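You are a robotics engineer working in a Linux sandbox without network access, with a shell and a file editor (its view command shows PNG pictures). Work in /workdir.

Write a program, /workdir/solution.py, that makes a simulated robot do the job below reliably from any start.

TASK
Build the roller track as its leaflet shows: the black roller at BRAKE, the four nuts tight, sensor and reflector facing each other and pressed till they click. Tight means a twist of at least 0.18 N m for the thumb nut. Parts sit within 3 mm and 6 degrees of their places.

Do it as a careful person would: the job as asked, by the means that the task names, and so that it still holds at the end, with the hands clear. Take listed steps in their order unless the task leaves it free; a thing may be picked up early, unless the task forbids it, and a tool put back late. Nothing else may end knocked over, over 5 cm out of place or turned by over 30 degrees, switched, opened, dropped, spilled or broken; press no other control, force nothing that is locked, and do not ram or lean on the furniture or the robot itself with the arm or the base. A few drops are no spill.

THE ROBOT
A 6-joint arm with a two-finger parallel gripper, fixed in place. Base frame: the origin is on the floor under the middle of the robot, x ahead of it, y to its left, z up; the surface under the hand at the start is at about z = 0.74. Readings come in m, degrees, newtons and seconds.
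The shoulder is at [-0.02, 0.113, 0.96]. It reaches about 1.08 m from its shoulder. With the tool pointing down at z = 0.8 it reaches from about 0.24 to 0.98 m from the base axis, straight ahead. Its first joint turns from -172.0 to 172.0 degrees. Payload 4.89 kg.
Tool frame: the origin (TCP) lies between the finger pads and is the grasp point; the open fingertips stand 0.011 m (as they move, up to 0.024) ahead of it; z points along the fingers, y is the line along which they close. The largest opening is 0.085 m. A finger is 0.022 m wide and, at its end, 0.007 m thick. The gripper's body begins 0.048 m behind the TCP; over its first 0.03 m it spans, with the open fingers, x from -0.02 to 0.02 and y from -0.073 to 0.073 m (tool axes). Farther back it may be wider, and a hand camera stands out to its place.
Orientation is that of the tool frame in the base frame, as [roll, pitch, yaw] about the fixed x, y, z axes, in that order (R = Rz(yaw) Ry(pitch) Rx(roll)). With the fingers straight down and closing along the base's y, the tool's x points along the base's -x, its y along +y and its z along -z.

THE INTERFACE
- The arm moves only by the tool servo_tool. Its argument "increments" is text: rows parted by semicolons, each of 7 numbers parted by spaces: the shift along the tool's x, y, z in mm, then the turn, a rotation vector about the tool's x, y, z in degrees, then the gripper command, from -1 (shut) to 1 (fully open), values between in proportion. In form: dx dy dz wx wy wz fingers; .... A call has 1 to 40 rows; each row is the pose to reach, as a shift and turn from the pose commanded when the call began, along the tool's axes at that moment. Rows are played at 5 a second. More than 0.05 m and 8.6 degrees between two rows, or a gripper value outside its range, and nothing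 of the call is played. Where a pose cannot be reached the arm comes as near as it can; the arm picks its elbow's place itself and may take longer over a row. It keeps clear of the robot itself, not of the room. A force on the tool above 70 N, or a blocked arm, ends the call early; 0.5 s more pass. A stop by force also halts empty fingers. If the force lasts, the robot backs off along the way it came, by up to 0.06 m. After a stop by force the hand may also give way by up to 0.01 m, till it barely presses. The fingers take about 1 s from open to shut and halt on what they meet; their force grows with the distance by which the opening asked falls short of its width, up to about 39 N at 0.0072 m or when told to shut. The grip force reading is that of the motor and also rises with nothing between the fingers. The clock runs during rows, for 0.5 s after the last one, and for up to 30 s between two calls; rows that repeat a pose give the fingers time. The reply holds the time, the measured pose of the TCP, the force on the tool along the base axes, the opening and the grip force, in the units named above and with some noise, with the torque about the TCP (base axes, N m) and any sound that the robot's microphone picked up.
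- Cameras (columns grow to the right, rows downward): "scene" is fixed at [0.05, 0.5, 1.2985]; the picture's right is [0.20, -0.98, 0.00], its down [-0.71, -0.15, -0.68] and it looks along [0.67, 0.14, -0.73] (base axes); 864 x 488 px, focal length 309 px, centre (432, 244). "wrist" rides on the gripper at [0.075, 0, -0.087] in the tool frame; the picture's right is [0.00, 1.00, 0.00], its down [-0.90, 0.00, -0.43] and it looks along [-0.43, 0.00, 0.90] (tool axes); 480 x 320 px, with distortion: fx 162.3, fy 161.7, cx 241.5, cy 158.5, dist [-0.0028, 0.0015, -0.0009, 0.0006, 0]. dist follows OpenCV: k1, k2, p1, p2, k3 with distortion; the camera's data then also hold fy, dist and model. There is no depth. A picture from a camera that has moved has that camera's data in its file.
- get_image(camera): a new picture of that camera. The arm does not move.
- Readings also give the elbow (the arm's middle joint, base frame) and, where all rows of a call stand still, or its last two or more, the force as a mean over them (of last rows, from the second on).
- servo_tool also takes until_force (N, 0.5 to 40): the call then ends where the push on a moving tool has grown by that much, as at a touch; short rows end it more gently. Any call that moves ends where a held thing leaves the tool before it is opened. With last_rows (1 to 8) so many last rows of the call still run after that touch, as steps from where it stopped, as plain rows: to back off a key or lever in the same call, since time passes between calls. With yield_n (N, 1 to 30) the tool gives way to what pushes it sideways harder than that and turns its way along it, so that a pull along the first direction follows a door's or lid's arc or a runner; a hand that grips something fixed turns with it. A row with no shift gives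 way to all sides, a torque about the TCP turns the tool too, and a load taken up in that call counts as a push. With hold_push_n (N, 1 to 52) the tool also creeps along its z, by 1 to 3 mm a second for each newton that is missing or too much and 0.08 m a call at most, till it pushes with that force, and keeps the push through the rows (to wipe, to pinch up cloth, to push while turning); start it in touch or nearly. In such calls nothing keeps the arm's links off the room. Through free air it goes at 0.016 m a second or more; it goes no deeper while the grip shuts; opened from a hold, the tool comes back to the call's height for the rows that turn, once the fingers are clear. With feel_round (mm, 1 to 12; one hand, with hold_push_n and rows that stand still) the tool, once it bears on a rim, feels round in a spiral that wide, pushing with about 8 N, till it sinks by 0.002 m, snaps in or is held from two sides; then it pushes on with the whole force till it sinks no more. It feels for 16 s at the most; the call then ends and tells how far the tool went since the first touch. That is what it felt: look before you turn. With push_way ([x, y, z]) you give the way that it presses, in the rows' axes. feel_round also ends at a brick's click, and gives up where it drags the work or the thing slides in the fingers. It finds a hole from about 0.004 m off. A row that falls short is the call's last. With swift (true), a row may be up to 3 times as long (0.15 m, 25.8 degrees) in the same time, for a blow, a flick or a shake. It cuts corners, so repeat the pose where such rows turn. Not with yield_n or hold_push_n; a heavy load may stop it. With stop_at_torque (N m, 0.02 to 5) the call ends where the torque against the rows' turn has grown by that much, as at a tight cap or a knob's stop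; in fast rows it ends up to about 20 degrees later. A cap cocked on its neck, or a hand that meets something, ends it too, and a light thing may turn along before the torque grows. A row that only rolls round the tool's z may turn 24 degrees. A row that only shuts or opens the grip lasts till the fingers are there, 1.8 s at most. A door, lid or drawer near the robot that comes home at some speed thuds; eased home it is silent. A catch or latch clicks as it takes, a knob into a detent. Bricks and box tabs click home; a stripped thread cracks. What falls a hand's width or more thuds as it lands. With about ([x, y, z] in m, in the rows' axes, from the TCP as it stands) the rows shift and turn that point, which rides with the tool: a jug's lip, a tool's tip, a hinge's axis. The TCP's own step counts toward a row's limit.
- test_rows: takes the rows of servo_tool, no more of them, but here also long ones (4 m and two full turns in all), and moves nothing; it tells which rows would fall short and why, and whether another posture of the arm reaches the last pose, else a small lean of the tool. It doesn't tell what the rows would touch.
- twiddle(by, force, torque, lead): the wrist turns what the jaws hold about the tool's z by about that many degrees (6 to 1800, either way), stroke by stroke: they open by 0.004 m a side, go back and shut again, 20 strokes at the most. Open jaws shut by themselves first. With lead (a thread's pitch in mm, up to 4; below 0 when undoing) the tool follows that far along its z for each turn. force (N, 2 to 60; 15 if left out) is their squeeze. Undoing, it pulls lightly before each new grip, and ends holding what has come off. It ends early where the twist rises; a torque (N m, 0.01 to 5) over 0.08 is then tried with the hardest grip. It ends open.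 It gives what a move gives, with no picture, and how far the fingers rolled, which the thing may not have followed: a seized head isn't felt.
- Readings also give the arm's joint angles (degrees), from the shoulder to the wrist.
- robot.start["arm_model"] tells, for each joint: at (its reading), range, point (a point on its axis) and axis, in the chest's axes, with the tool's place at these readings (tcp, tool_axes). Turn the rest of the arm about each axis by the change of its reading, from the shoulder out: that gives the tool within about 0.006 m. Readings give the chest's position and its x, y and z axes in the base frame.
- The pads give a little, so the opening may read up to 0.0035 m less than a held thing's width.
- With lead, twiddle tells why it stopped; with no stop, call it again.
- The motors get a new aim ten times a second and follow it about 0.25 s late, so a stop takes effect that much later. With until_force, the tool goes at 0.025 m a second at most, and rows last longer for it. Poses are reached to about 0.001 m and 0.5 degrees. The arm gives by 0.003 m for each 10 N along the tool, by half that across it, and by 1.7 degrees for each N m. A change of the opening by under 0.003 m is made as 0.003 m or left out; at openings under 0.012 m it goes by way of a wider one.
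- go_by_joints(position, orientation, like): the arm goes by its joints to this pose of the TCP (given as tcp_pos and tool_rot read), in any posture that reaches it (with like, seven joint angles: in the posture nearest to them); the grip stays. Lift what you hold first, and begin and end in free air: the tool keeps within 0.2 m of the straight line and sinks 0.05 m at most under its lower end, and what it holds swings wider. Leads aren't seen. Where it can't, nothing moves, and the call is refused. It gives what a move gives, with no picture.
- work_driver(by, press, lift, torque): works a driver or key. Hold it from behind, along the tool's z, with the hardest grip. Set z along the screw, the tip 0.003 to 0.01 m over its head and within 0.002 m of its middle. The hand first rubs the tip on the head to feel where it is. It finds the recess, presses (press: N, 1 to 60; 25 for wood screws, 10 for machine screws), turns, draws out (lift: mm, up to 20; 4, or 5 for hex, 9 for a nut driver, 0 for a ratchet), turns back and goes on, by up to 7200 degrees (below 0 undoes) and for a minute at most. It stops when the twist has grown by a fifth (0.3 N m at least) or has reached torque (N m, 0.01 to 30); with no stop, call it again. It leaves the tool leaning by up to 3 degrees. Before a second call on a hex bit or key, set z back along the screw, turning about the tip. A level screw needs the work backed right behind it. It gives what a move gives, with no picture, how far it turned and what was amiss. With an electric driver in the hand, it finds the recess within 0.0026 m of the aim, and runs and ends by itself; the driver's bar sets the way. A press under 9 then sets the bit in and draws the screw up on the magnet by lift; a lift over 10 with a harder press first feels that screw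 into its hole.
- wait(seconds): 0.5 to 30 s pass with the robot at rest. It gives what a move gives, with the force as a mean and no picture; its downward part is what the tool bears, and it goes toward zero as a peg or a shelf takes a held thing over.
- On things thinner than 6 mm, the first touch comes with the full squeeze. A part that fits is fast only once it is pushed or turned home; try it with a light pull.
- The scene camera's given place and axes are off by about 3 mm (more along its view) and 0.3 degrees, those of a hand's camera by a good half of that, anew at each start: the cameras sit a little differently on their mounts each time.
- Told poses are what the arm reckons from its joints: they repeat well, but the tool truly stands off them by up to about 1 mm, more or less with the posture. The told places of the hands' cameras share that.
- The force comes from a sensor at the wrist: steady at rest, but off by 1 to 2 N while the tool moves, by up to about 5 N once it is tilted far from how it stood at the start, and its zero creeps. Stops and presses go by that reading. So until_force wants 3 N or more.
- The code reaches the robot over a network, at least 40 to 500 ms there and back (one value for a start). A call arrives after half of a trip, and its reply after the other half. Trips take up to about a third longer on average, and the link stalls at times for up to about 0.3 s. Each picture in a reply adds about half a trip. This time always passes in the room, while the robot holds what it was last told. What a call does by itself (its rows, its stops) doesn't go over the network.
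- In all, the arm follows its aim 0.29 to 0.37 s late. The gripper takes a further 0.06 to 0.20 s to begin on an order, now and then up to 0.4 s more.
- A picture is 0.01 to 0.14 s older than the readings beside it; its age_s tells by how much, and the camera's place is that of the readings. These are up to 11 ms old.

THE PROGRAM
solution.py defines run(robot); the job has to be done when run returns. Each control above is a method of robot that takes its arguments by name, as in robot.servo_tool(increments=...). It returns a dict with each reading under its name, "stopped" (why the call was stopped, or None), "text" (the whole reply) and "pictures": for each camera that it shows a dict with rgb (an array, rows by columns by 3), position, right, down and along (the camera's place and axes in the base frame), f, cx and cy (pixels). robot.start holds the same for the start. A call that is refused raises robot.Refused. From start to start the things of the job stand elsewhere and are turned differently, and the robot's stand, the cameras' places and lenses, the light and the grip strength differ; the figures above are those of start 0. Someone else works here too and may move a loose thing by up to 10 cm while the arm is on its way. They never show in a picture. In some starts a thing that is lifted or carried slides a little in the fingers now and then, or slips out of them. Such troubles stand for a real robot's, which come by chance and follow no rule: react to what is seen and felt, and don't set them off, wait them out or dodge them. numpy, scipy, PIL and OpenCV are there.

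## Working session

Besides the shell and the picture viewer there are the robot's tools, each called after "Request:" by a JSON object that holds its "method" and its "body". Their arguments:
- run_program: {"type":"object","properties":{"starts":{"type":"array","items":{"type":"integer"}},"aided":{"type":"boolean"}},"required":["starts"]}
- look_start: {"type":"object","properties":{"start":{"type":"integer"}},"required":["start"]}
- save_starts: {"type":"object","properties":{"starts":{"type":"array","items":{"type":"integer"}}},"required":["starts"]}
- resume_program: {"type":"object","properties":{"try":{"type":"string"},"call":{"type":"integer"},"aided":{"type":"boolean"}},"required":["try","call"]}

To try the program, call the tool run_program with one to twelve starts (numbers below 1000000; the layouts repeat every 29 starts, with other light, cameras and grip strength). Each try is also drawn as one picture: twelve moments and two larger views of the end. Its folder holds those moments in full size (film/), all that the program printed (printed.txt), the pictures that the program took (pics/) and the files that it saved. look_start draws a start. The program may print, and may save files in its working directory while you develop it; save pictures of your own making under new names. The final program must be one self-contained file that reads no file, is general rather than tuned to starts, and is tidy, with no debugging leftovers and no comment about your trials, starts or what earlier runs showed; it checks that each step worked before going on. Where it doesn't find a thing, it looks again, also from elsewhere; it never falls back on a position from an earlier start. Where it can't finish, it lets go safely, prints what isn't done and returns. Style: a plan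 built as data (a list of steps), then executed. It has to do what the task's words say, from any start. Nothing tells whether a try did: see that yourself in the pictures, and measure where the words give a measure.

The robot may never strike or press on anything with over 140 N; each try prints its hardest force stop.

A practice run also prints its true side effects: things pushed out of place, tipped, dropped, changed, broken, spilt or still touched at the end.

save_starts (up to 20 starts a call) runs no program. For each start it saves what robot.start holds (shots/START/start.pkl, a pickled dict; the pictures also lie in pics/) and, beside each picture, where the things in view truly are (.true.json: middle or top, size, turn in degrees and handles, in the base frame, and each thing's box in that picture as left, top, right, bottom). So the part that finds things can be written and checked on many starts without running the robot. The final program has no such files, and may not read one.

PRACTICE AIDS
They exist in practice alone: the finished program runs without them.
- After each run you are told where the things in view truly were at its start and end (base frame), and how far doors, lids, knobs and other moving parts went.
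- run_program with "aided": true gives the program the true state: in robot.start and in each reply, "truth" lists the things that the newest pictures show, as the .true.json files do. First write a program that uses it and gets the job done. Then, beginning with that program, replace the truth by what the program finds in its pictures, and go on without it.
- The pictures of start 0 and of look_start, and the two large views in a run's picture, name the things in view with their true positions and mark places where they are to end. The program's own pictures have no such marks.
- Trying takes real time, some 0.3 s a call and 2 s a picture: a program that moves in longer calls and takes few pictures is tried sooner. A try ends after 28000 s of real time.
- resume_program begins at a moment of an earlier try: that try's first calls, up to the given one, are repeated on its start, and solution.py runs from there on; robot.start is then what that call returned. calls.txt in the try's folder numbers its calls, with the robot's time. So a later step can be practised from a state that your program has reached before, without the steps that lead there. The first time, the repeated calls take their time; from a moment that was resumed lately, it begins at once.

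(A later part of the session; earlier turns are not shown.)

```bash
cd /workdir; cat src/a_geom.py src/b_parts.py
```

```text
"""Builds the roller track of the leaflet: rollers, rails, nuts, end stop, reflector and sensor.

Lengths are in mm and angles in degrees. Things are found by their colour in the hand camera's
pictures and measured by fitting the edges of their models to the edges seen.
"""
from dataclasses import dataclass, field
from functools import cache, cached_property
from heapq import heappop, heappush
from itertools import count, cycle, product

import cv2
import numpy as np
from scipy.optimize import minimize
from scipy.spatial import cKDTree
from scipy.spatial.transform import Rotation

X, Y, Z = np.eye(3)
TABLE_HEIGHT = 740.0


class Trouble(Exception):
    """Something didn't work; the step may be tried again."""


# ---------------------------------------------------------------------------------------------
# Geometry
# ---------------------------------------------------------------------------------------------

def turn(axis, degrees):
    return cv2.Rodrigues(np.radians(degrees) * np.asarray(axis, float))[0]


def unit(v):
    v = np.asarray(v, float)
    return v / np.maximum(np.linalg.norm(v, axis=-1, keepdims=True), 1e-12)


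def heading(v):
    return np.degrees(np.arctan2(v[1], v[0]))


def angle(a, b):
    return np.degrees(np.arccos(np.clip(unit(a) @ unit(b), -1, 1)))


def wrap(degrees):
    return (degrees + 180) % 360 - 180


def down(azimuth):
    """The tool pointing down, with its x (the camera's side) toward this azimuth."""
    return turn(Z, azimuth) @ np.diag([1.0, -1.0, -1.0])


class Pose:
    """A position p and a rotation R. Calling it carries points out of its own axes."""

    def __init__(self, p=(0, 0, 0), R=np.eye(3)):
        self.p, self.R = np.array(p, float), np.array(R, float)

    def __call__(self, points):
        return np.asarray(points, float) @ self.R.T + self.p

    def __mul__(self, other):
        return Pose(self(other.p), self.R @ other.R)

    def __add__(self, shift):
        return Pose(self.p + shift, self.R)

    @property
    def inv(self):
        return Pose(-self.R.T @ self.p, self.R.T)

    @property
    def six(self):
        """Shift and rotation vector."""
        return np.r_[self.p, Rotation.from_matrix(self.R).as_rotvec(degrees=True)]

    @staticmethod
    def of(six):
        return Pose(six[:3], turn(six[3:], 1))

    def moved(self, six, about):
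        """Shifted along the axes of another pose, and turned about them."""
        return about * Pose.of(six) * about.inv * self


class Shape:
    """Convex solids, which hide and obstruct, and points on the edges that a camera can see."""

    SPACING = 1.5

    def __init__(self):
        self.solids, self.corners, self.rods, self.lines = [], [], [], []

    def line(self, a, b, face1, face2):
        a, b = np.asarray(a, float), np.asarray(b, float)
        n = max(1, round(np.linalg.norm(b - a) / self.SPACING))
        points = a + np.outer((np.arange(n) + 0.5) / n, b - a)
        self.lines.append(np.hstack([points, np.tile(np.r_[unit(b - a), face1, face2], (n, 1))]))
        return self

    def prism(self, outline, low, high, at=Pose(), solid=True, edges=True):
        """A counter-clockwise outline drawn out along z."""
        flat = np.c_[np.asarray(outline, float), np.zeros(len(outline))]
        sides = unit(np.cross(np.roll(flat, -1, 0) - flat, Z)) @ at.R.T
        bottom, top, up = at(flat + low * Z), at(flat + high * Z), at.R[:, 2]
        if solid:
            normals = np.vstack([sides, up, -up])
            self.solids.append((normals, np.sum(normals * np.vstack([bottom, top[0], bottom[0]]), 1)))
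            self.corners.append(np.vstack([bottom, top]))
        for i in range(len(flat) if edges else 0):
            self.line(bottom[i - 1], bottom[i], sides[i - 1], -up)
            self.line(top[i - 1], top[i], sides[i - 1], up)
            self.line(bottom[i], top[i], sides[i - 1], sides[i])
        return self

    def box(self, xs, ys, zs, **how):
        (x0, x1), (y0, y1) = sorted(xs), sorted(ys)
        return self.prism([(x0, y0), (x1, y0), (x1, y1), (x0, y1)], *zs, **how)

    def ring(self, radius, z, facing, at=Pose(), rim=False):
        """The mouth of a hole in a face, or the rim of a rod."""
        a = np.linspace(0, 2 * np.pi, max(12, round(2 * np.pi * radius / self.SPACING)), endpoint=False)
        out = np.c_[np.cos(a), np.sin(a), 0 * a]
        face = np.tile(facing * Z, (len(a), 1))
        directions = [np.cross(Z, out), face, out if rim else face]
        self.lines.append(np.hstack([at(radius * out + z * Z)] + [v @ at.R.T for v in directions]))
        return self

    def rod(self, radius, low, high, at=Pose(), rims=(-1, 1), edges=True):
        a = np.linspace(0, 2 * np.pi, 16, endpoint=False)
        self.prism(radius * np.c_[np.cos(a), np.sin(a)], low, high, at, edges=False)
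        if edges:
            heights = np.arange(low + self.SPACING / 2, high, self.SPACING)
            self.rods.append((at(np.outer(heights, Z)), at.R[:, 2], radius))
            for facing in rims:
                self.ring(radius, high if facing > 0 else low, facing, at, rim=True)
        return self

    def edges(self, eye):
        """Points on the edges that face the eye, and the edges' directions there."""
        rows = np.vstack(self.lines)
        sight = eye - rows[:, :3]
        rows = rows[(np.sum(sight * rows[:, 6:9], 1) > 0) | (np.sum(sight * rows[:, 9:], 1) > 0)]
        points, along = [rows[:, :3]], [rows[:, 3:6]]
        for middles, axis, radius in self.rods:
            out = eye - middles[0]
            out = out - axis * (out @ axis)
            c = min(radius / max(np.linalg.norm(out), 1e-6), 0.99)
            for side in (-1, 1):
                across = side * np.sqrt(1 - c * c) * np.cross(axis, unit(out))
                points.append(middles + radius * (c * unit(out) + across))
                along.append(np.tile(axis, (len(middles), 1)))
        return np.vstack(points), np.vstack(along)

    def hides(self, eye, points, margin=-0.15):
        hidden = np.zeros(len(points), bool)
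        for normals, offsets in self.solids:
            rate = normals @ (points - eye).T
            t = (offsets + margin - normals @ eye)[:, None] / np.where(np.abs(rate) < 1e-9, 1e-9, rate)
            enters, leaves = np.where(rate < 0, t, 0).max(0), np.where(rate >= 0, t, 1).min(0)
            hidden |= np.maximum(enters, 0) < np.minimum(leaves, 1)
        return hidden

    @cached_property
    def skeleton(self):
        return np.vstack(self.corners + [np.vstack(self.lines)[::3, :3]])

    def distance(self, points):
        """How near the nearest of the points comes, up to 90 mm; below 0 inside."""
        points = points[np.all((points > self.skeleton.min(0) - 90) & (points < self.skeleton.max(0) + 90), 1)]
        return min((normals @ points.T - offsets[:, None]).max(0).min(initial=90) for normals, offsets in self.solids)

    def gap(self, pose, other, place):
        """How near this shape, in its pose, comes to another one in its place."""
        relative = pose.inv * place
        return min(self.distance(relative(other.skeleton)), other.distance(relative.inv(self.skeleton)))


# ---------------------------------------------------------------------------------------------
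# The parts. The frame's origin is on the table under its middle; its x points to the end stop
# and its y to the red bracket. A part's origin is its middle, with the axes it has when mounted.
# ---------------------------------------------------------------------------------------------

SLOTS = [-146 + 46 * k for k in range(7)]          # the first is the one marked BRAKE
STUDS = list(product((-123, 107), (-60, 60)))
STUD_TOP, RAIL_TOP, PLATE_TOP = 88, 76, 60
PEG_X, PEG_Y, PEG_TOP = 61, 86, 74
PIN_X, PIN_TOP = 168, 64
ALONG_X, ALONG_Y = Pose(R=np.c_[Y, Z, X]), Pose(R=turn(X, -90))
ON_TABLE = (30, 30, 0, 0, 0, 20)                   # how far a pose may be off, axis by axis
RELEASE = 6                                        # how much wider the fingers open at a seat
FINGERTIP = 23.7                                   # ahead of the TCP, with the fingers nearly shut


def fingertip(opening):
    """How far ahead of the TCP the fingertips stand; they swing back as they open."""
    return np.sqrt(57.5 ** 2 - (opening / 2 - 5.7) ** 2) - 33.6


def frame_shape():
    shape = Shape()
    outline = [(-180, 4), (180, 4), (180, PLATE_TOP)]
    for x in SLOTS[::-1]:
        outline += [(x + 7.4, PLATE_TOP), (x + 4.5, 57), (x + 4.5, 43),
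                    (x - 4.5, 43), (x - 4.5, 57), (x - 7.4, PLATE_TOP)]
    outline.append((-180, PLATE_TOP))
    for side in (-1, 1):
        plate = sorted((53 * side, 67 * side))
        shape.prism(outline, *plate, at=Pose(R=turn(X, 90)), solid=False)
        shape.box((-180, 180), plate, (4, 43), edges=False)
        for tooth in zip([-180] + [x + 4.5 for x in SLOTS], [x - 4.5 for x in SLOTS] + [180]):
            shape.box(tooth, plate, (42, PLATE_TOP - 1), edges=False)
        shape.rod(3.8, 44, PIN_TOP - 1, Pose((PIN_X, 25 * side, 0)), rims=(1,))
        shape.box((PEG_X - 13.2, PEG_X + 13.2), (67 * side, 100 * side), (48.3, PLATE_TOP))
        shape.box((PEG_X - 4, PEG_X + 4), (PEG_Y * side - 4, PEG_Y * side + 4), (PLATE_TOP, PEG_TOP), edges=False)
        shape.line((PEG_X - 12, 93 * side, PLATE_TOP), (PEG_X + 12, 93 * side, PLATE_TOP), Z, Z)
    for x, y in STUDS:
        shape.rod(2.8, PLATE_TOP, STUD_TOP - 1.5, Pose((x, y, 0)), rims=(1,))
    for x, top in ((-165.2, 23), (0, 23.8), (PIN_X, 43.8)):
        shape.box((x - 10.9, x + 10.9), (-53, 53), (4, top))
    return shape


def drilled_bar(half, radius, holes):
    shape = Shape().box(*[(-h, h) for h in half])
    for hole, facing in product(holes, (-1, 1)):
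        shape.ring(radius, facing * half[2], facing, Pose((*hole, 0)))
    return shape


@dataclass
class Grasp:
    tool: Pose          # in the part's axes
    width: float
    cost: float = 0.0


def grasp(contact, approach, closing, past, width, cost=0.0):
    """The pads meet the part round the contact point; the fingertips reach so far past it."""
    approach = unit(approach)
    axes = np.c_[np.cross(closing, approach), closing, approach]
    return Grasp(Pose(np.asarray(contact, float) - (fingertip(width) - past) * approach, axes), width, cost)


def turning_grasps(half, closing, width, middle=(0, 0, 0)):
    """Grasps of a block over each face and slanting over each edge round the closing axis."""
    a, b = [axis for axis in (X, Y, Z) if not axis @ closing]
    found = []
    for sign_a, sign_b, slant, side in product((-1, 1), (-1, 1), (0, 35, 45, 55, 90), (-1, 1)):
        c, s = np.cos(np.radians(slant)), np.sin(np.radians(slant))
        inset = min(a @ half, b @ half, 11)
        contact = middle + sign_a * a * (a @ half - inset) * (slant < 90) + sign_b * b * (b @ half - inset) * (slant > 0)
        rooms = [(2 * (axis @ half) - inset - 2.5 - 11 * across) / ahead
                 for axis, ahead, across in ((a, c, s), (b, s, c)) if ahead > 0.1]
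        found.append(grasp(contact, -sign_a * c * a - sign_b * s * b, side * closing, min(*rooms, 7), width))
    return found


@dataclass(eq=False)
class Kind:
    name: str
    colour: str
    shape: Shape
    rests: list = None              # the ways it can lie on the table, as poses over the table
    symmetries: list = None
    grasps: list = None             # those with which it can be mounted
    turning: list = field(default_factory=list)     # those with which it can be turned over
    faces: list = ()                # for each: points a mm apart, its normal, and the points' tints
    margin: float = 5.0             # between finger and part before the fingers shut
    clarity: float = 0.78           # the share of its edges that shows in a good picture
    play: tuple = (3, 1, 1, 0.1, 4, 0.5)            # how far it may be off in the fingers


def resting(shape, *rotations):
    return [Pose(-Z * (np.vstack(shape.corners) @ R.T)[:, 2].min(), R) for R in rotations]


def spins(axis, angles):
    return [Pose(R=turn(axis, a)) for a in angles]


def roller_kind(name, colour):
    shape = Shape().rod(15, -48.7, 48.7, ALONG_Y, rims=())
    for end in (-1, 1):
        shape.ring(15, 48.9 * end, -end, ALONG_Y).ring(14.2, 49.7 * end, end, ALONG_Y).ring(12, 50 * end, end, ALONG_Y)
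        shape.rod(3.9, *sorted((51 * end, 66 * end)), ALONG_Y, rims=(end,))
    grasps = [grasp((0, -shift, 0), turn(X, lean) @ -Z, X, past, 30, cost=(10 - past) + shift / 2)
              for lean in (0, -8, -15, -21, -27, 10) for past, shift in ((10, 0), (7.5, 0), (5.5, 0), (7, 6))]
    symmetries = [a * b for a in spins(Z, (0, 180)) for b in spins(Y, (0, -8, 8, -15, 15))]
    return Kind(name, colour, shape, [Pose(21 * Z)], symmetries, grasps, margin=6)


def rail_kind():
    shape = drilled_bar((150, 8, 8), 3.65, [(-115, 0), (115, 0)])
    grasps = [grasp((x, 0, 0), -Z, -Y, 5, 16, cost) for x, cost in ((26, 0), (40, 6), (55, 14))]
    return Kind("guide rail", "white", shape, resting(shape, np.eye(3)), spins(Z, (0, 180)), grasps, clarity=0.95)


def nut_kind():
    shape = Shape().rod(12.9, -2, 7.2).rod(7, -7.4, -1, rims=(-1,)).ring(3, 7.2, 1).ring(3, -7.4, -1)
    grasps = [grasp((0, 0, 2.5), turn(Y, lean) @ -Z, Y, 6.5 - abs(lean) / 8, 26) for lean in (0, 10, -10, 20, -20)]
    for side, slant in product((-1, 1), (35, 45, 55, 125)):
        # The fingertips' corners keep just off the table, whether the nut lies flat or stands on its rim.
        approach = turn(Y, side * slant) @ -Z
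        tip = np.sign(approach) * ((10.5, 0, 4.9) - 11 * np.abs(approach[::-1]))
        grasps.append(grasp(tip, approach, Y, 0, 26))
    rests = resting(shape, *[turn(Y, a) for a in (0, 180, 90, -90)])
    return Kind("thumb nut", "dark", shape, rests, spins(Z, range(0, 360, 15)), grasps[:1], grasps[1:],
                clarity=0.55, play=(2, 0.5, 0.6, 0, 0, 0))


def stop_kind():
    half = np.array([9, 40, 18])
    shape = drilled_bar(half, 4.4, [(0, -25), (0, 25)])
    grasps = [grasp((0, 0, 6), turn(X, lean) @ -Z, X, 8, 18) for lean in (0, -10, -20, 10, 20)]
    symmetries = [a * b for a in spins(Z, (0, 180)) for b in spins(Y, (0, 180))]
    return Kind("end stop", "orange", shape, resting(shape, np.eye(3), turn(Y, 90)), symmetries, grasps,
                turning_grasps(half, Y, 80))


def optic_kind(name, colour, window):
    """Sensor and reflector: a block with a socket below, an arrow on top and a window toward y."""
    half = np.array([11, 9, 22])
    shape = Shape().box(*[(-h, h) for h in half])
    if window == "lens":
        shape.rod(8, 8, 13, Pose((0, 0, 11)) * ALONG_Y, edges=False)
    else:
        shape.box((-9, 9), (8, 11.5), (0, 20), edges=False)
    depth = np.vstack(shape.corners)[:, 1].max()
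    faces = []
    for axis, side in product((X, Y, Z), (-1, 1)):
        x, y, z = np.array(list(product(*[[side * h] if a else np.arange(2 - h, h - 1) for a, h in zip(axis, half)]))).T
        pane = (y == 9) & (np.hypot(x, z - 11) < 8 if window == "lens" else z >= 0)
        arrow, socket = (z == 22) & (y > -6) & (abs(x) < (6 - y) * 0.55), (z == -22) & (abs(x) < 5) & (abs(y) < 5)
        points = np.c_[x, np.where(pane, depth, y), z]
        blur = np.exp(-np.sum((points[:, None] - points) ** 2, 2) / 4.5)
        faces.append((points, side * axis, blur @ np.select([pane, arrow, socket], [0.2, 0, 0.45], 1) / blur.sum(1)))
    rests = resting(shape, np.eye(3), *[turn(X, 90) @ turn(Z, a) for a in (0, 90, 180, 270)], turn(X, 180))
    grasps = [grasp((0, 0, 11), -Z, side * X, 11, 22) for side in (-1, 1)]
    turning = (turning_grasps(half, X, 22) + turning_grasps(half, Y, 9 + depth, (0, (depth - 9) / 2, 0)))
    return Kind(name, colour, shape, rests, [Pose()], grasps, turning, faces, margin=7)


SEAM = np.array([(*side * half * axis + along * np.cross(Z, axis) - 6 * Z, *side * axis)
                 for axis, half in ((X, 11), (Y, 9)) for side in (-1, 1) for along in range(-7, 8)])
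FRAME = frame_shape()
BLUE_ROLLER, BLACK_ROLLER = roller_kind("blue roller", "blue"), roller_kind("black roller", "dark")
RAIL, NUT, END_STOP = rail_kind(), nut_kind(), stop_kind()
SENSOR, REFLECTOR = optic_kind("sensor", "yellow", "lens"), optic_kind("reflector", "red", "mirror")
TRACK = Kind("frame", None, FRAME)
CRADLE = Kind("cradle", None, Shape().box((-25, 25), (-48, 48), (-20, 0)))
LEAFLET = Kind("leaflet", None, Shape().prism([(135, 0), (260, 0), (260, 300), (215, 300)], -215, 215, ALONG_X))
ROLLERS = [BLUE_ROLLER, BLACK_ROLLER]
KINDS = [*ROLLERS, RAIL, NUT, END_STOP, SENSOR, REFLECTOR]


@dataclass(eq=False)
class Thing:
    kind: Kind
    pose: Pose
    score: float = 0.0
    seen_from: float = np.inf       # the camera's distance; more, if only a part of it showed
    sure: bool = False              # whether it is known which way round it lies


@cache
def hand_shape(opening):
    """Fingers, their linkages, palm, wrist and camera, in the tool's axes."""
    h = opening / 2
    tip, crank = fingertip(opening), 0.58 - np.arcsin((h - 5.7) / 57.5)
    elbow = np.array([30.6, -83.5]) + 37.7 * np.array([np.cos(crank), np.sin(crank)])
    finger = [(h, tip), (h, tip - 44), (h + 13, tip - 44), (h + 11, tip - 6), (h + 7, tip)]
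    linkage = [(h + 2, tip - 42), (8, -78), (30, -90), elbow, (h + 31, tip - 49), (h + 12, tip - 39)]
    shape = Shape()
    for half in spins(Z, (0, 180)):
        for outline, depth in ((finger, 11), (linkage, 15)):
            shape.prism(cv2.convexHull(np.float32(outline))[:, 0], -depth, depth, half * ALONG_X)
    shape.box((-32, 32), (-38, 38), (-80, -62)).box((-40, 40), (-45, 45), (-150, -75))
    return shape.box((-55, 55), (-55, 55), (-290, -150)).box((55, 100), (-22, 22), (-120, -74))
```

```bash
cd /workdir; cat src/c_see.py src/d_arm.py
```

```text
# ---------------------------------------------------------------------------------------------
# Seeing
# ---------------------------------------------------------------------------------------------

MOUNT_SPREAD = (0.35, 0.35, 0.7, 0.035, 0.035, 0.035)
TABLE_COLOUR = np.array([170, 154, 125], np.float32)
GAMMA = 1.7     # blur makes bright things look larger, unless pixels are raised to this power


def colour_masks(rgb):
    """Sorts the pixels by colour, with the table top as the measure of cast and brightness."""
    logs = np.log(rgb + 8)
    warm, yellowish = logs[..., 0] - logs[..., 1], logs[..., 1] - logs[..., 2]
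    tan = (warm > 0) & (warm < 0.25) & (yellowish > 0.12) & (yellowish < 0.36) & (rgb[..., 0] > 70)
    table = np.median(rgb[tan], 0) if tan.mean() > 0.02 else TABLE_COLOUR
    even = rgb * (TABLE_COLOUR / table).astype(np.float32)
    hue, saturation, value = cv2.split(cv2.cvtColor(even, cv2.COLOR_RGB2HSV))
    bare = (hue > 24) & (hue < 56) & (saturation > 0.16) & (saturation < 0.42) & (value > 55)
    around = [cv2.blur(cv2.blur(v, (41, 41)), (41, 41)) for v in (value * bare, bare.astype(np.float32))]
    light = value / ((around[0] + 0.5) / (around[1] + 0.5 / TABLE_COLOUR[0]))
    vivid = value * saturation > 25
    neutral = (saturation < 0.15) | ((hue > 150) & (hue < 280) & (saturation < 0.36))
    return {"table": bare,
            "blue": vivid & (hue > 200) & (hue < 240) & (saturation > 0.42),
            "red": vivid & ((hue > 340) | (hue < 13)) & (saturation > 0.3),
            "orange": vivid & (hue >= 13) & (hue < 31) & (saturation > 0.42),
            "yellow": vivid & (hue > 33) & (hue < 60) & (saturation > np.interp(light, (0.5, 0.9, 1), (0.66, 0.46, 0.34))),
            "white": (saturation < 0.17) & (light > 1.08),
            "dark": ~vivid & (light < np.where(neutral, 0.8, np.interp(saturation, (0.15, 0.3), (0.75, 0.42)))),
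            "grey": neutral}


class View:
    """A picture with its camera. told is the camera's pose as the robot gives it."""

    def __init__(self, picture, mount=Pose()):
        axes = np.array([picture["right"], picture["down"], picture["along"]]).T
        self.told = Pose(1000 * np.array(picture["position"]), Rotation.from_matrix(axes).as_matrix())
        self.eye = self.told * mount
        self.focal = np.array([picture["f"], picture.get("fy", picture["f"])], float)
        self.centre = np.array([picture["cx"], picture["cy"]], float)
        self.dist = np.array(picture.get("dist", np.zeros(5)), float)
        self.rgb = cv2.GaussianBlur(picture["rgb"].astype(np.float32), (0, 0), 0.6)
        self.light = cv2.GaussianBlur((picture["rgb"].astype(np.float32) / 255) ** GAMMA, (0, 0), 0.6)
        self.colours = colour_masks(self.rgb)
        self.free = np.zeros(self.rgb.shape[:2], bool)
        self.free[3:-3, 3:-3] = True

    def project(self, points):
        q = (points - self.eye.p) @ self.eye.R
        x, y = (np.clip(q[..., i] / np.maximum(q[..., 2], 1e-3), -4, 4) for i in (0, 1))
        r = x * x + y * y
        k1, k2, p1, p2, k3 = self.dist
        m = 1 + r * (k1 + r * (k2 + r * k3))
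        bent = [x * m + 2 * p1 * x * y + p2 * (r + 2 * x * x), y * m + p1 * (r + 2 * y * y) + 2 * p2 * x * y]
        return np.stack(bent, -1) * self.focal + self.centre

    def ground(self, pixels, height):
        """Where the rays through these pixels come down to this height."""
        flat = (np.asarray(pixels, float) - self.centre) / self.focal
        rays = np.c_[flat, np.ones(len(flat))] @ self.eye.R.T
        return self.eye.p + rays * ((height - self.eye.p[2]) / np.minimum(rays[:, 2:], -1e-3))

    def at(self, mask, points):
        """The mask's values where the points appear; nought outside the picture."""
        pixels = np.rint(self.project(points)).astype(int)
        inside = np.all((pixels >= 0) & (pixels < mask.shape[::-1]), -1)
        pixels[~inside] = 0
        return mask[pixels[..., 1], pixels[..., 0]] * inside

    def cover(self, hulls, grow=0):
        """The pixels covered by the convex hulls of these sets of points."""
        mask = np.zeros(self.free.shape, np.uint8)
        for points in hulls:
            if np.any((points - self.eye.p) @ self.eye.R[:, 2] > 5):
                cv2.fillConvexPoly(mask, cv2.convexHull(np.rint(16 * self.project(points)).astype(np.int32)), 1, shift=4)
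        return (cv2.dilate(mask, np.ones((2 * grow + 1,) * 2)) if grow else mask) > 0

    def outline(self, shape, pose, grow=0):
        return self.cover([pose(corners) for corners in shape.corners], grow)

    def mask_hand(self, tool, opening, grow):
        """Leaves the gripper out of the picture's free part."""
        self.free &= ~self.cover([tool(corners) for corners in hand_shape(round(opening)).corners[:5]], grow)


def match_edges(view, shape, pose, reach, others):
    """For the model's visible edge points: the image's normals, how far along them the nearest
    edge lies, and how clear it is."""
    eye = pose.inv(view.eye.p)
    points, along = shape.edges(eye)
    keep = view.at(view.free, pose(points))
    points, along = points[keep], along[keep]
    keep = ~shape.hides(eye, points)
    points, along = pose(points[keep]), along[keep] @ pose.R.T
    for other, place in others:
        keep = ~other.hides(place.inv(view.eye.p), place.inv(points), 1.5)
        points, along = points[keep], along[keep]
    pixels = view.project(points)
    tangents = unit(view.project(points + 0.5 * along) - pixels)
    normals = tangents[:, ::-1] * [1, -1]
    pairs = cKDTree(pixels).query_pairs(2.6, output_type="ndarray")
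    gaps = pixels[pairs[:, 0]] - pixels[pairs[:, 1]]
    crowded = pairs[np.abs(np.einsum("nkc,nc->nk", normals[pairs], gaps)).max(1) > 0.9]
    keep = ~np.isin(np.arange(len(points)), crowded)
    if not keep.any():
        return None
    points, pixels, tangents, normals = points[keep], pixels[keep], tangents[keep], normals[keep]
    steps = np.arange(-reach - 1, reach + 1.1, 0.5)
    lines = pixels[:, None] + steps[:, None] * normals[:, None]
    profile = 0
    for k in (-1, 0, 1):
        spots = (lines + k * tangents[:, None]).astype(np.float32)
        profile = profile + cv2.remap(view.light, spots, None, cv2.INTER_CUBIC, borderMode=cv2.BORDER_REPLICATE) / 3
    profile *= 255 / GAMMA / (profile.mean(1, keepdims=True) + 0.004) ** (1 - 1 / GAMMA)
    slope = np.linalg.norm(profile[:, 2:] - profile[:, :-2], axis=2)
    before, here, after, steps = slope[:, :-2], slope[:, 1:-1], slope[:, 2:], steps[2:-2]
    merit = ((here >= before) & (here > after)) * np.sqrt(here) * np.exp(-(steps / reach) ** 2)
    best = np.arange(len(points)), merit.argmax(1)
    bend = np.minimum(before[best] - 2 * here[best] + after[best], -1e-6)
    offsets = steps[best[1]] + np.clip(0.25 * (before[best] - after[best]) / bend, -0.5, 0.5)
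    return points, normals, offsets, np.clip((here[best] - 3) / 14, 0, 1) * (merit[best] > 0)


def fit(views, shape, pose, spread, about=None, reaches=(4, 3, 2, 2, 1.5), others=(), attached=(), mount=None):
    """Moves the pose, about the given axes and as freely as spread allows, till the model's edges
    lie on those seen. Attached things move with it; others only hide. With mount, the camera's
    error of mounting is fitted as well. Returns the pose, the share of the edges that agree
    (rare directions count more), and the mount."""
    about = about or Pose(pose.p)
    spread = np.r_[spread, np.zeros(6) if mount is None else MOUNT_SPREAD]
    stiffness, total, agreement = 1 / np.maximum(spread, 1e-5) ** 2, np.zeros(12), 0.0
    for reach in reaches:
        normal, pull, shares = np.diag(stiffness), -stiffness * total, []
        group = [(shape, pose)] + [(thing.kind.shape, pose * thing.pose) for thing in attached]
        hiding = group + [(thing.kind.shape, thing.pose) for thing in others]
        for view in views:
            found = [match_edges(view, *member, reach, [h for h in hiding if h is not member]) for member in group]
            if not any(found):
                continue
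            points, normals, offsets, clear = map(np.concatenate, zip(*filter(None, found)))
            q = view.eye.inv(points)
            lateral = normals * view.focal / q[:, 2:]
            g = np.c_[lateral, -np.sum(lateral * q[:, :2], 1) / q[:, 2]]
            world = g @ view.eye.R.T
            jacobian = np.c_[world @ about.R, np.radians(np.cross(points - about.p, world)) @ about.R,
                             -g, -np.radians(np.cross(q, g))]
            weights = clear / (1 + (offsets / max(0.45, 0.35 * reach)) ** 2)
            normal += jacobian.T @ (jacobian * weights[:, None])
            pull += jacobian.T @ (weights * offsets)
            rarity = np.sum(normals @ np.linalg.inv(normals.T @ normals + 3 * np.eye(2)) * normals, 1)
            shares.append(rarity @ ((np.abs(offsets) < 0.7) & (clear > 0.1)) / max(rarity.sum(), 1.6))
        if not shares:
            return pose, 0.0, mount
        step = np.linalg.solve(normal, pull)
        total += step
        pose, about, agreement = pose.moved(step[:6], about), about + about.R @ step[:3], np.mean(shares)
        if mount is not None:
            mount = mount * Pose.of(step[6:])
            for view in views:
                view.eye = view.told * mount
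    return pose, agreement, mount


def best_fit(view, kind, guesses, spread, enough, others=(), **how):
    """Fits from one guess after the other, till one agrees well enough in edges and colour.
    The later the guess, the better it has to be."""
    best, bar = None, -1
    for i, guess in enumerate(guesses):
        pose, agreement, _ = fit([view], kind.shape, guess, spread, others=others, **how)
        if kind.colour:
            agreement *= min(1, 0.4 + colour_share(view, kind, pose, others))
        if agreement - 0.003 * i > bar:
            best, bar = (pose, agreement), agreement - 0.003 * i + 0.04
        if best[1] > enough:
            break
    return best


def visible(view, usable, kind, pose):
    """The share of a part's edges that lies in usable pixels."""
    return view.at(usable, pose(kind.shape.edges(pose.inv(view.eye.p))[0])).mean()


def bareness(view, spot):
    """The share of a hand-sized patch round the spot that shows bare table."""
    patch = np.array([(x, y, 0) for x, y in product(range(-45, 46, 9), repeat=2)])
    return view.at(view.colours["table"] & view.free, spot + patch).mean()


def freedom(view, kind, pose):
    """How a loose part may be off. Right over a roller it shows whether it lies in its cradle or on the table."""
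    eye = pose.inv(view.eye.p)
    return (30, 30, 3, 0, 0, 20) if kind in ROLLERS and abs(eye[0]) < 25 and eye[2] < 220 else ON_TABLE


def colour_share(view, kind, pose, others=()):
    """How much of the visible outline of the part's body has the part's colour."""
    body, *window = [pose(corners) for corners in kind.shape.corners[:2 if kind.faces else 1]]
    inside = view.cover([body]) & view.free & ~view.cover(window)
    for other in others:
        inside &= ~view.outline(other.kind.shape, other.pose)
    return (inside & view.colours[kind.colour]).sum() / max(inside.sum(), 15)


def evidence(view, kind, pose):
    """How well arrow, socket, window and seam show where this pose puts them, in pixels."""
    def pixels(points, normals):
        eye = pose.inv(view.eye.p)
        facing = np.maximum(np.sum(unit(eye - points) * normals, 1) - 0.25, 0)
        shown = view.at(view.free, pose(points)) & ~kind.shape.hides(eye, points)
        return shown * facing * view.focal.prod() / np.sum((eye - points) ** 2, 1)

    red = np.array([view.at(view.rgb[..., 0], pose(SEAM[:, :3] + z * Z)) for z in (-3, -0.6, 0.6, 3)]) + 5
    total = pixels(SEAM[:, :3], SEAM[:, 3:]) @ np.clip(12 * (1 - red[1:3].min(0) / red[::3].min(0)), -1, 1)
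    for points, normal, tints in kind.faces:
        weights = pixels(points, normal)
        if weights.any():
            shifts = np.array(list(product((-1, 0, 1), repeat=3)))
            seen = view.at(view.light[..., 0] - view.light[..., 2], pose(points + shifts[shifts @ normal == 0, None]))
            seen = seen / max(np.percentile(seen[:, weights > 0], 80), 0.012)
            total -= (16 if normal[2] else 3) * np.min(np.minimum((seen - tints) ** 2, 0.6) @ weights)
    return total


def attitudes(views, thing, middle):
    """The two likeliest ways in which a part could lie at this spot of the table."""
    kind, found = thing.kind, []
    spread = (9, 9, 1, 2, 2, 9) if kind.faces else (9, 9, 0.03, 0, 0, 9)    # a block tips if it lies on its window
    yaw = heading(thing.pose.R[:, 0 if abs(thing.pose.R[2, 0]) < 0.5 else 1])
    for rest, swing in product(kind.rests, range(0, 360, 30)):
        pose = Pose(middle, turn(Z, yaw + swing)) * rest
        pose, agreement, _ = fit(views, kind.shape, pose, spread, reaches=(5, 3, 2, 2, 1.5))
        score = 60 * agreement + sum(evidence(view, kind, pose) for view in views) if kind.faces else 200 * agreement
        found.append(Thing(kind, pose, score - 20 * (rest.R[2, 2] < -0.5)))
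    best, *others = sorted(found, key=lambda other: -other.score)
    same = [best.pose * symmetry for symmetry in kind.symmetries]
    return best, next(other for other in others if all(np.trace(pose.R.T @ other.pose.R) < 2.4 for pose in same))


def match_blob(view, kind, rest, blob, usable):
    """The pose, lying as rest does, whose outline best covers a blob, and how well it does."""
    rows, columns = np.nonzero(blob)
    spots = view.ground(np.c_[columns, rows], rest.p[2])
    middle = np.r_[spots[:, :2].mean(0), 0]
    pad = 10 + int(0.3 * max(np.ptp(rows), np.ptp(columns)))
    top, left = max(rows.min() - pad, 0), max(columns.min() - pad, 0)
    window = np.s_[top:rows.max() + pad, left:columns.max() + pad]
    seen, counted = blob[window], usable[window]

    def placed(v):
        return Pose(middle + [v[0], v[1], 0], turn(Z, v[2])) * rest

    def misfit(v):
        mask, pose = np.zeros(seen.shape, np.uint8), placed(v)
        window_shows = kind.faces and pose.inv(view.eye.p)[1] > 0
        for corners, shade in zip(kind.shape.corners, (1, 0) if window_shows else (1,)):
            pixels = view.project(pose(corners)) - (left, top)
            cv2.fillConvexPoly(mask, cv2.convexHull(np.rint(16 * pixels).astype(np.int32)), shade, shift=4)
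        mask = (mask > 0) & counted
        return -(mask & seen).sum() / (mask | seen).sum()

    longest = heading(np.linalg.svd(spots[:, :2] - middle[:2], full_matrices=False)[2][0])
    start = min(([0, 0, longest + a] for a in range(0, 360 if kind.faces else 180, 15)), key=misfit)
    simplex = start + np.vstack([np.zeros(3), np.diag([5, 5, 5])])
    best = minimize(misfit, start, method="Nelder-Mead", options={"initial_simplex": simplex, "maxfev": 60})
    return placed(best.x), -best.fun


def detect(view, kind, table, hidden):
    """The parts of this kind that lie on the table, outside the hidden pixels."""
    usable = view.free & ~hidden
    mask = (view.colours[kind.colour] & usable).astype(np.uint8)
    if kind.colour == "dark":
        mask = cv2.morphologyEx(mask, cv2.MORPH_OPEN, np.ones((3, 3)))
    mask = cv2.morphologyEx(mask, cv2.MORPH_CLOSE, np.ones((3, 3)))
    blobs, labels, stats, middles = cv2.connectedComponentsWithStats(mask)
    size = np.sort(np.ptp(kind.shape.corners[0], axis=0))
    things = []
    for i in range(1, blobs):
        sight = view.ground(middles[i:i + 1], table + 15)[0] - view.eye.p
        area = stats[i, 4] * (sight @ view.eye.R[:, 2]) ** 3 / np.linalg.norm(sight) / view.focal.prod()
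        if stats[i, 4] < 20 or angle(sight, -Z) > 62 or not 0.35 * size[0] * size[1] < area < 2.2 * size[1] * size[2]:
            continue
        blob = labels == i
        near, far = (cv2.dilate(blob.astype(np.uint8), np.ones((k, k))) > 0 for k in (7, 17))
        if view.colours["table"][far & ~near & usable].sum() < 0.2 * (far & ~near & usable).sum():
            continue
        best = None
        for rest in kind.rests:
            pose, overlap = match_blob(view, kind, rest + table * Z, blob, usable)
            if overlap < 0.4:
                continue
            guesses = [pose + shift * unit(sight * (1, 1, 0)) for shift in (0, -4, -8, 4)]
            pose, agreement = best_fit(view, kind, guesses, freedom(view, kind, pose), 0.85)
            whole = max(visible(view, usable, kind, pose), 0.1)
            thing = Thing(kind, pose, (overlap + 2 * agreement) / 3 * whole ** 0.5, np.linalg.norm(sight) / whole)
            thing.dbg = (round(overlap, 2), round(agreement, 2), round(whole, 2))  #D
            if best is None or thing.score > best.score:
                best = thing
        if best is not None and best.score > (0.72 if kind.colour == "dark" else 0.55):
            things.append(best)
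    return things


def frame_guess(view, table):
    """Where grey bars round two windows of bare table show, or None. The ends aren't told apart."""
    cell = 5
    middle = view.ground([view.centre], table)[0]
    grid = np.stack(np.meshgrid(*[np.arange(-950, 950, cell)] * 2, [0]), -1)[:, :, 0] + middle + 35 * Z
    plan = (view.at(view.colours["grey"] & view.free, grid).astype(np.float32)
            - view.at(view.colours["table"] & view.free, grid))
    u, v = np.meshgrid(*[np.arange(-230, 231, cell)] * 2)
    best, found = 0.8, None
    for yaw in range(0, 180, 3):
        x, y = np.abs(np.tensordot(turn(Z, -yaw)[:2, :2], [u, v], 1))
        bars = (x < 180) & (y < 68) & ((y > 52) | (x < 11) | (x > 155))
        bare = ((x > 25) & (x < 135) & (y < 35)) | ((x < 180) & (y > 85) & (y < 110))
        scores = cv2.matchTemplate(plan, (bars / bars.sum() - bare / bare.sum()).astype(np.float32), cv2.TM_CCORR)
        row, column = np.unravel_index(scores.argmax(), scores.shape)
        if scores.max() > best:
            best, found = scores.max(), Pose(grid[row + len(u) // 2, column + len(u) // 2] - 35 * Z, turn(Z, yaw))
    frame_guess.best = best  #D
    return found


# ---------------------------------------------------------------------------------------------
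# Moving
# ---------------------------------------------------------------------------------------------

class Arm:
    """Moves the tool along straight lines, within the range of the elbow and the wrist."""

    WRIST, OFFSET, LINK = 242, 134, 100     # TCP to wrist centre, and on to the forearm's end
    STRETCH, ROLL = 812, 168
    TWIST = 0.27                            # N m; a nut counts as tight from 0.18 on

    def __init__(self, robot):
        self.robot, start = robot, robot.start
        self.shoulder = 1000 * np.add(start["chest position"], start["arm_model"]["point"][0])
        self.opening, self.snapped = 85.0, False
        self.note(start)

    def note(self, reply):
        self.reply, self.width = reply, 1000 * reply["grip_width"]
        self.pose = Pose(1000 * np.array(reply["tcp_pos"]),
                         Rotation.from_euler("xyz", reply["tool_rot"], degrees=True).as_matrix())
        self.snapped |= "snap" in reply["text"] or "click" in reply["text"]
        return reply["stopped"]

    def wrist(self, p, z):
        """For a TCP and its z: the first wrist joint's two ends, and the second one's axis."""
        centre = p - self.WRIST * z
        out = centre - self.shoulder
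        side = turn(Z, heading(out) - np.degrees(np.arcsin(min(self.OFFSET / np.hypot(*out[:2]), 1)))) @ Y
        axis = unit(np.cross(z, side))
        return centre - self.LINK * axis - np.outer((self.OFFSET, 0), side), axis

    def posture(self, pose):
        """How far the arm is stretched, and the last joint's angle."""
        x, z = pose.R[:, 0], pose.R[:, 2]
        ends, axis = self.wrist(pose.p, z)
        return np.linalg.norm(ends[0] - self.shoulder), np.degrees(np.arctan2(np.cross(x, axis) @ z, -axis @ x))

    def reaches(self, *poses):
        return all(220 < stretch < self.STRETCH and abs(roll) < self.ROLL for stretch, roll in map(self.posture, poses))

    def drawn_in(self, pose):
        """The pose, brought toward the shoulder as far as it takes to reach it."""
        excess = max(self.posture(pose)[0] - self.STRETCH, 0)
        return pose + 1.08 * excess * unit((self.shoulder - pose.p) * (1, 1, 0))

    def path(self, start, goal, step):
        """The poses of the rows. The last joint turns evenly, so it never passes its limits."""
        rolls = self.posture(start)[1], self.posture(goal)[1]

        def between(t):
            p, z = start.p + t * (goal.p - start.p), unit(start.R[:, 2] + t * (goal.R[:, 2] - start.R[:, 2]))
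            x = turn(z, rolls[0] + t * (rolls[1] - rolls[0])) @ -self.wrist(p, z)[1]
            return self.drawn_in(Pose(p, np.c_[x, np.cross(z, x), z]))

        rows = 1
        while True:
            poses = [between(k / rows) for k in range(1, rows)] + [goal]
            steps = np.array([(a.inv * b).six for a, b in zip([start] + poses, poses)])
            worst = np.max(np.linalg.norm(steps.reshape(-1, 2, 3), axis=2) / (step, 7.5))
            if worst <= 1:
                return poses
            rows = max(rows + 1, int(rows * worst))

    def play(self, poses, **options):
        """Plays the poses as rows; tells why they were stopped, or None."""
        for i in range(0, len(poses), 40):
            rows = [[*(self.pose.inv * pose).six, self.opening / 42.5 - 1] for pose in poses[i:i + 40]]
            text = "; ".join(" ".join(f"{value:.3f}" for value in row) for row in rows)
            if self.note(self.robot.servo_tool(increments=text, **options)):
                break
        return self.reply["stopped"]

    def through(self, *goals, step=35, **options):
        poses = []
        for start, goal in zip((self.pose,) + goals, goals):
            poses += self.path(start, goal, step)
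        return self.play(poses + poses[-1:], **options)

    def move(self, *goals, **options):
        """A move on which nothing is to be met."""
        if self.through(*goals, **options):
            raise Trouble(self.reply["stopped"])
        if np.linalg.norm(self.pose.p - goals[-1].p) > 15:
            raise Trouble("the arm didn't get where it was sent")

    def touch(self, goal, force=6, step=2):
        """Goes slowly toward the goal till the tool meets something; tells whether it did.
        The force reading wavers, so a touch has to come twice."""
        return all(self.through(goal, step=step, until_force=force) for _ in range(2))

    def fingers(self, opening):
        self.opening = float(np.clip(opening, 0, 85))
        self.play([self.pose])

    def feel_round(self):
        """Spirals round under a light push downward, till the held part sinks in."""
        self.play([self.pose] * 5, hold_push_n=12, feel_round=3, push_way=(-self.pose.R[2]).tolist())

    def twiddle(self, degrees):
        """Screws the nut between the fingers down; tells why it stopped, or None."""
        stopped = self.note(self.robot.twiddle(by=degrees, force=15, torque=self.TWIST, lead=1))
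        self.opening = self.width
        return stopped
```

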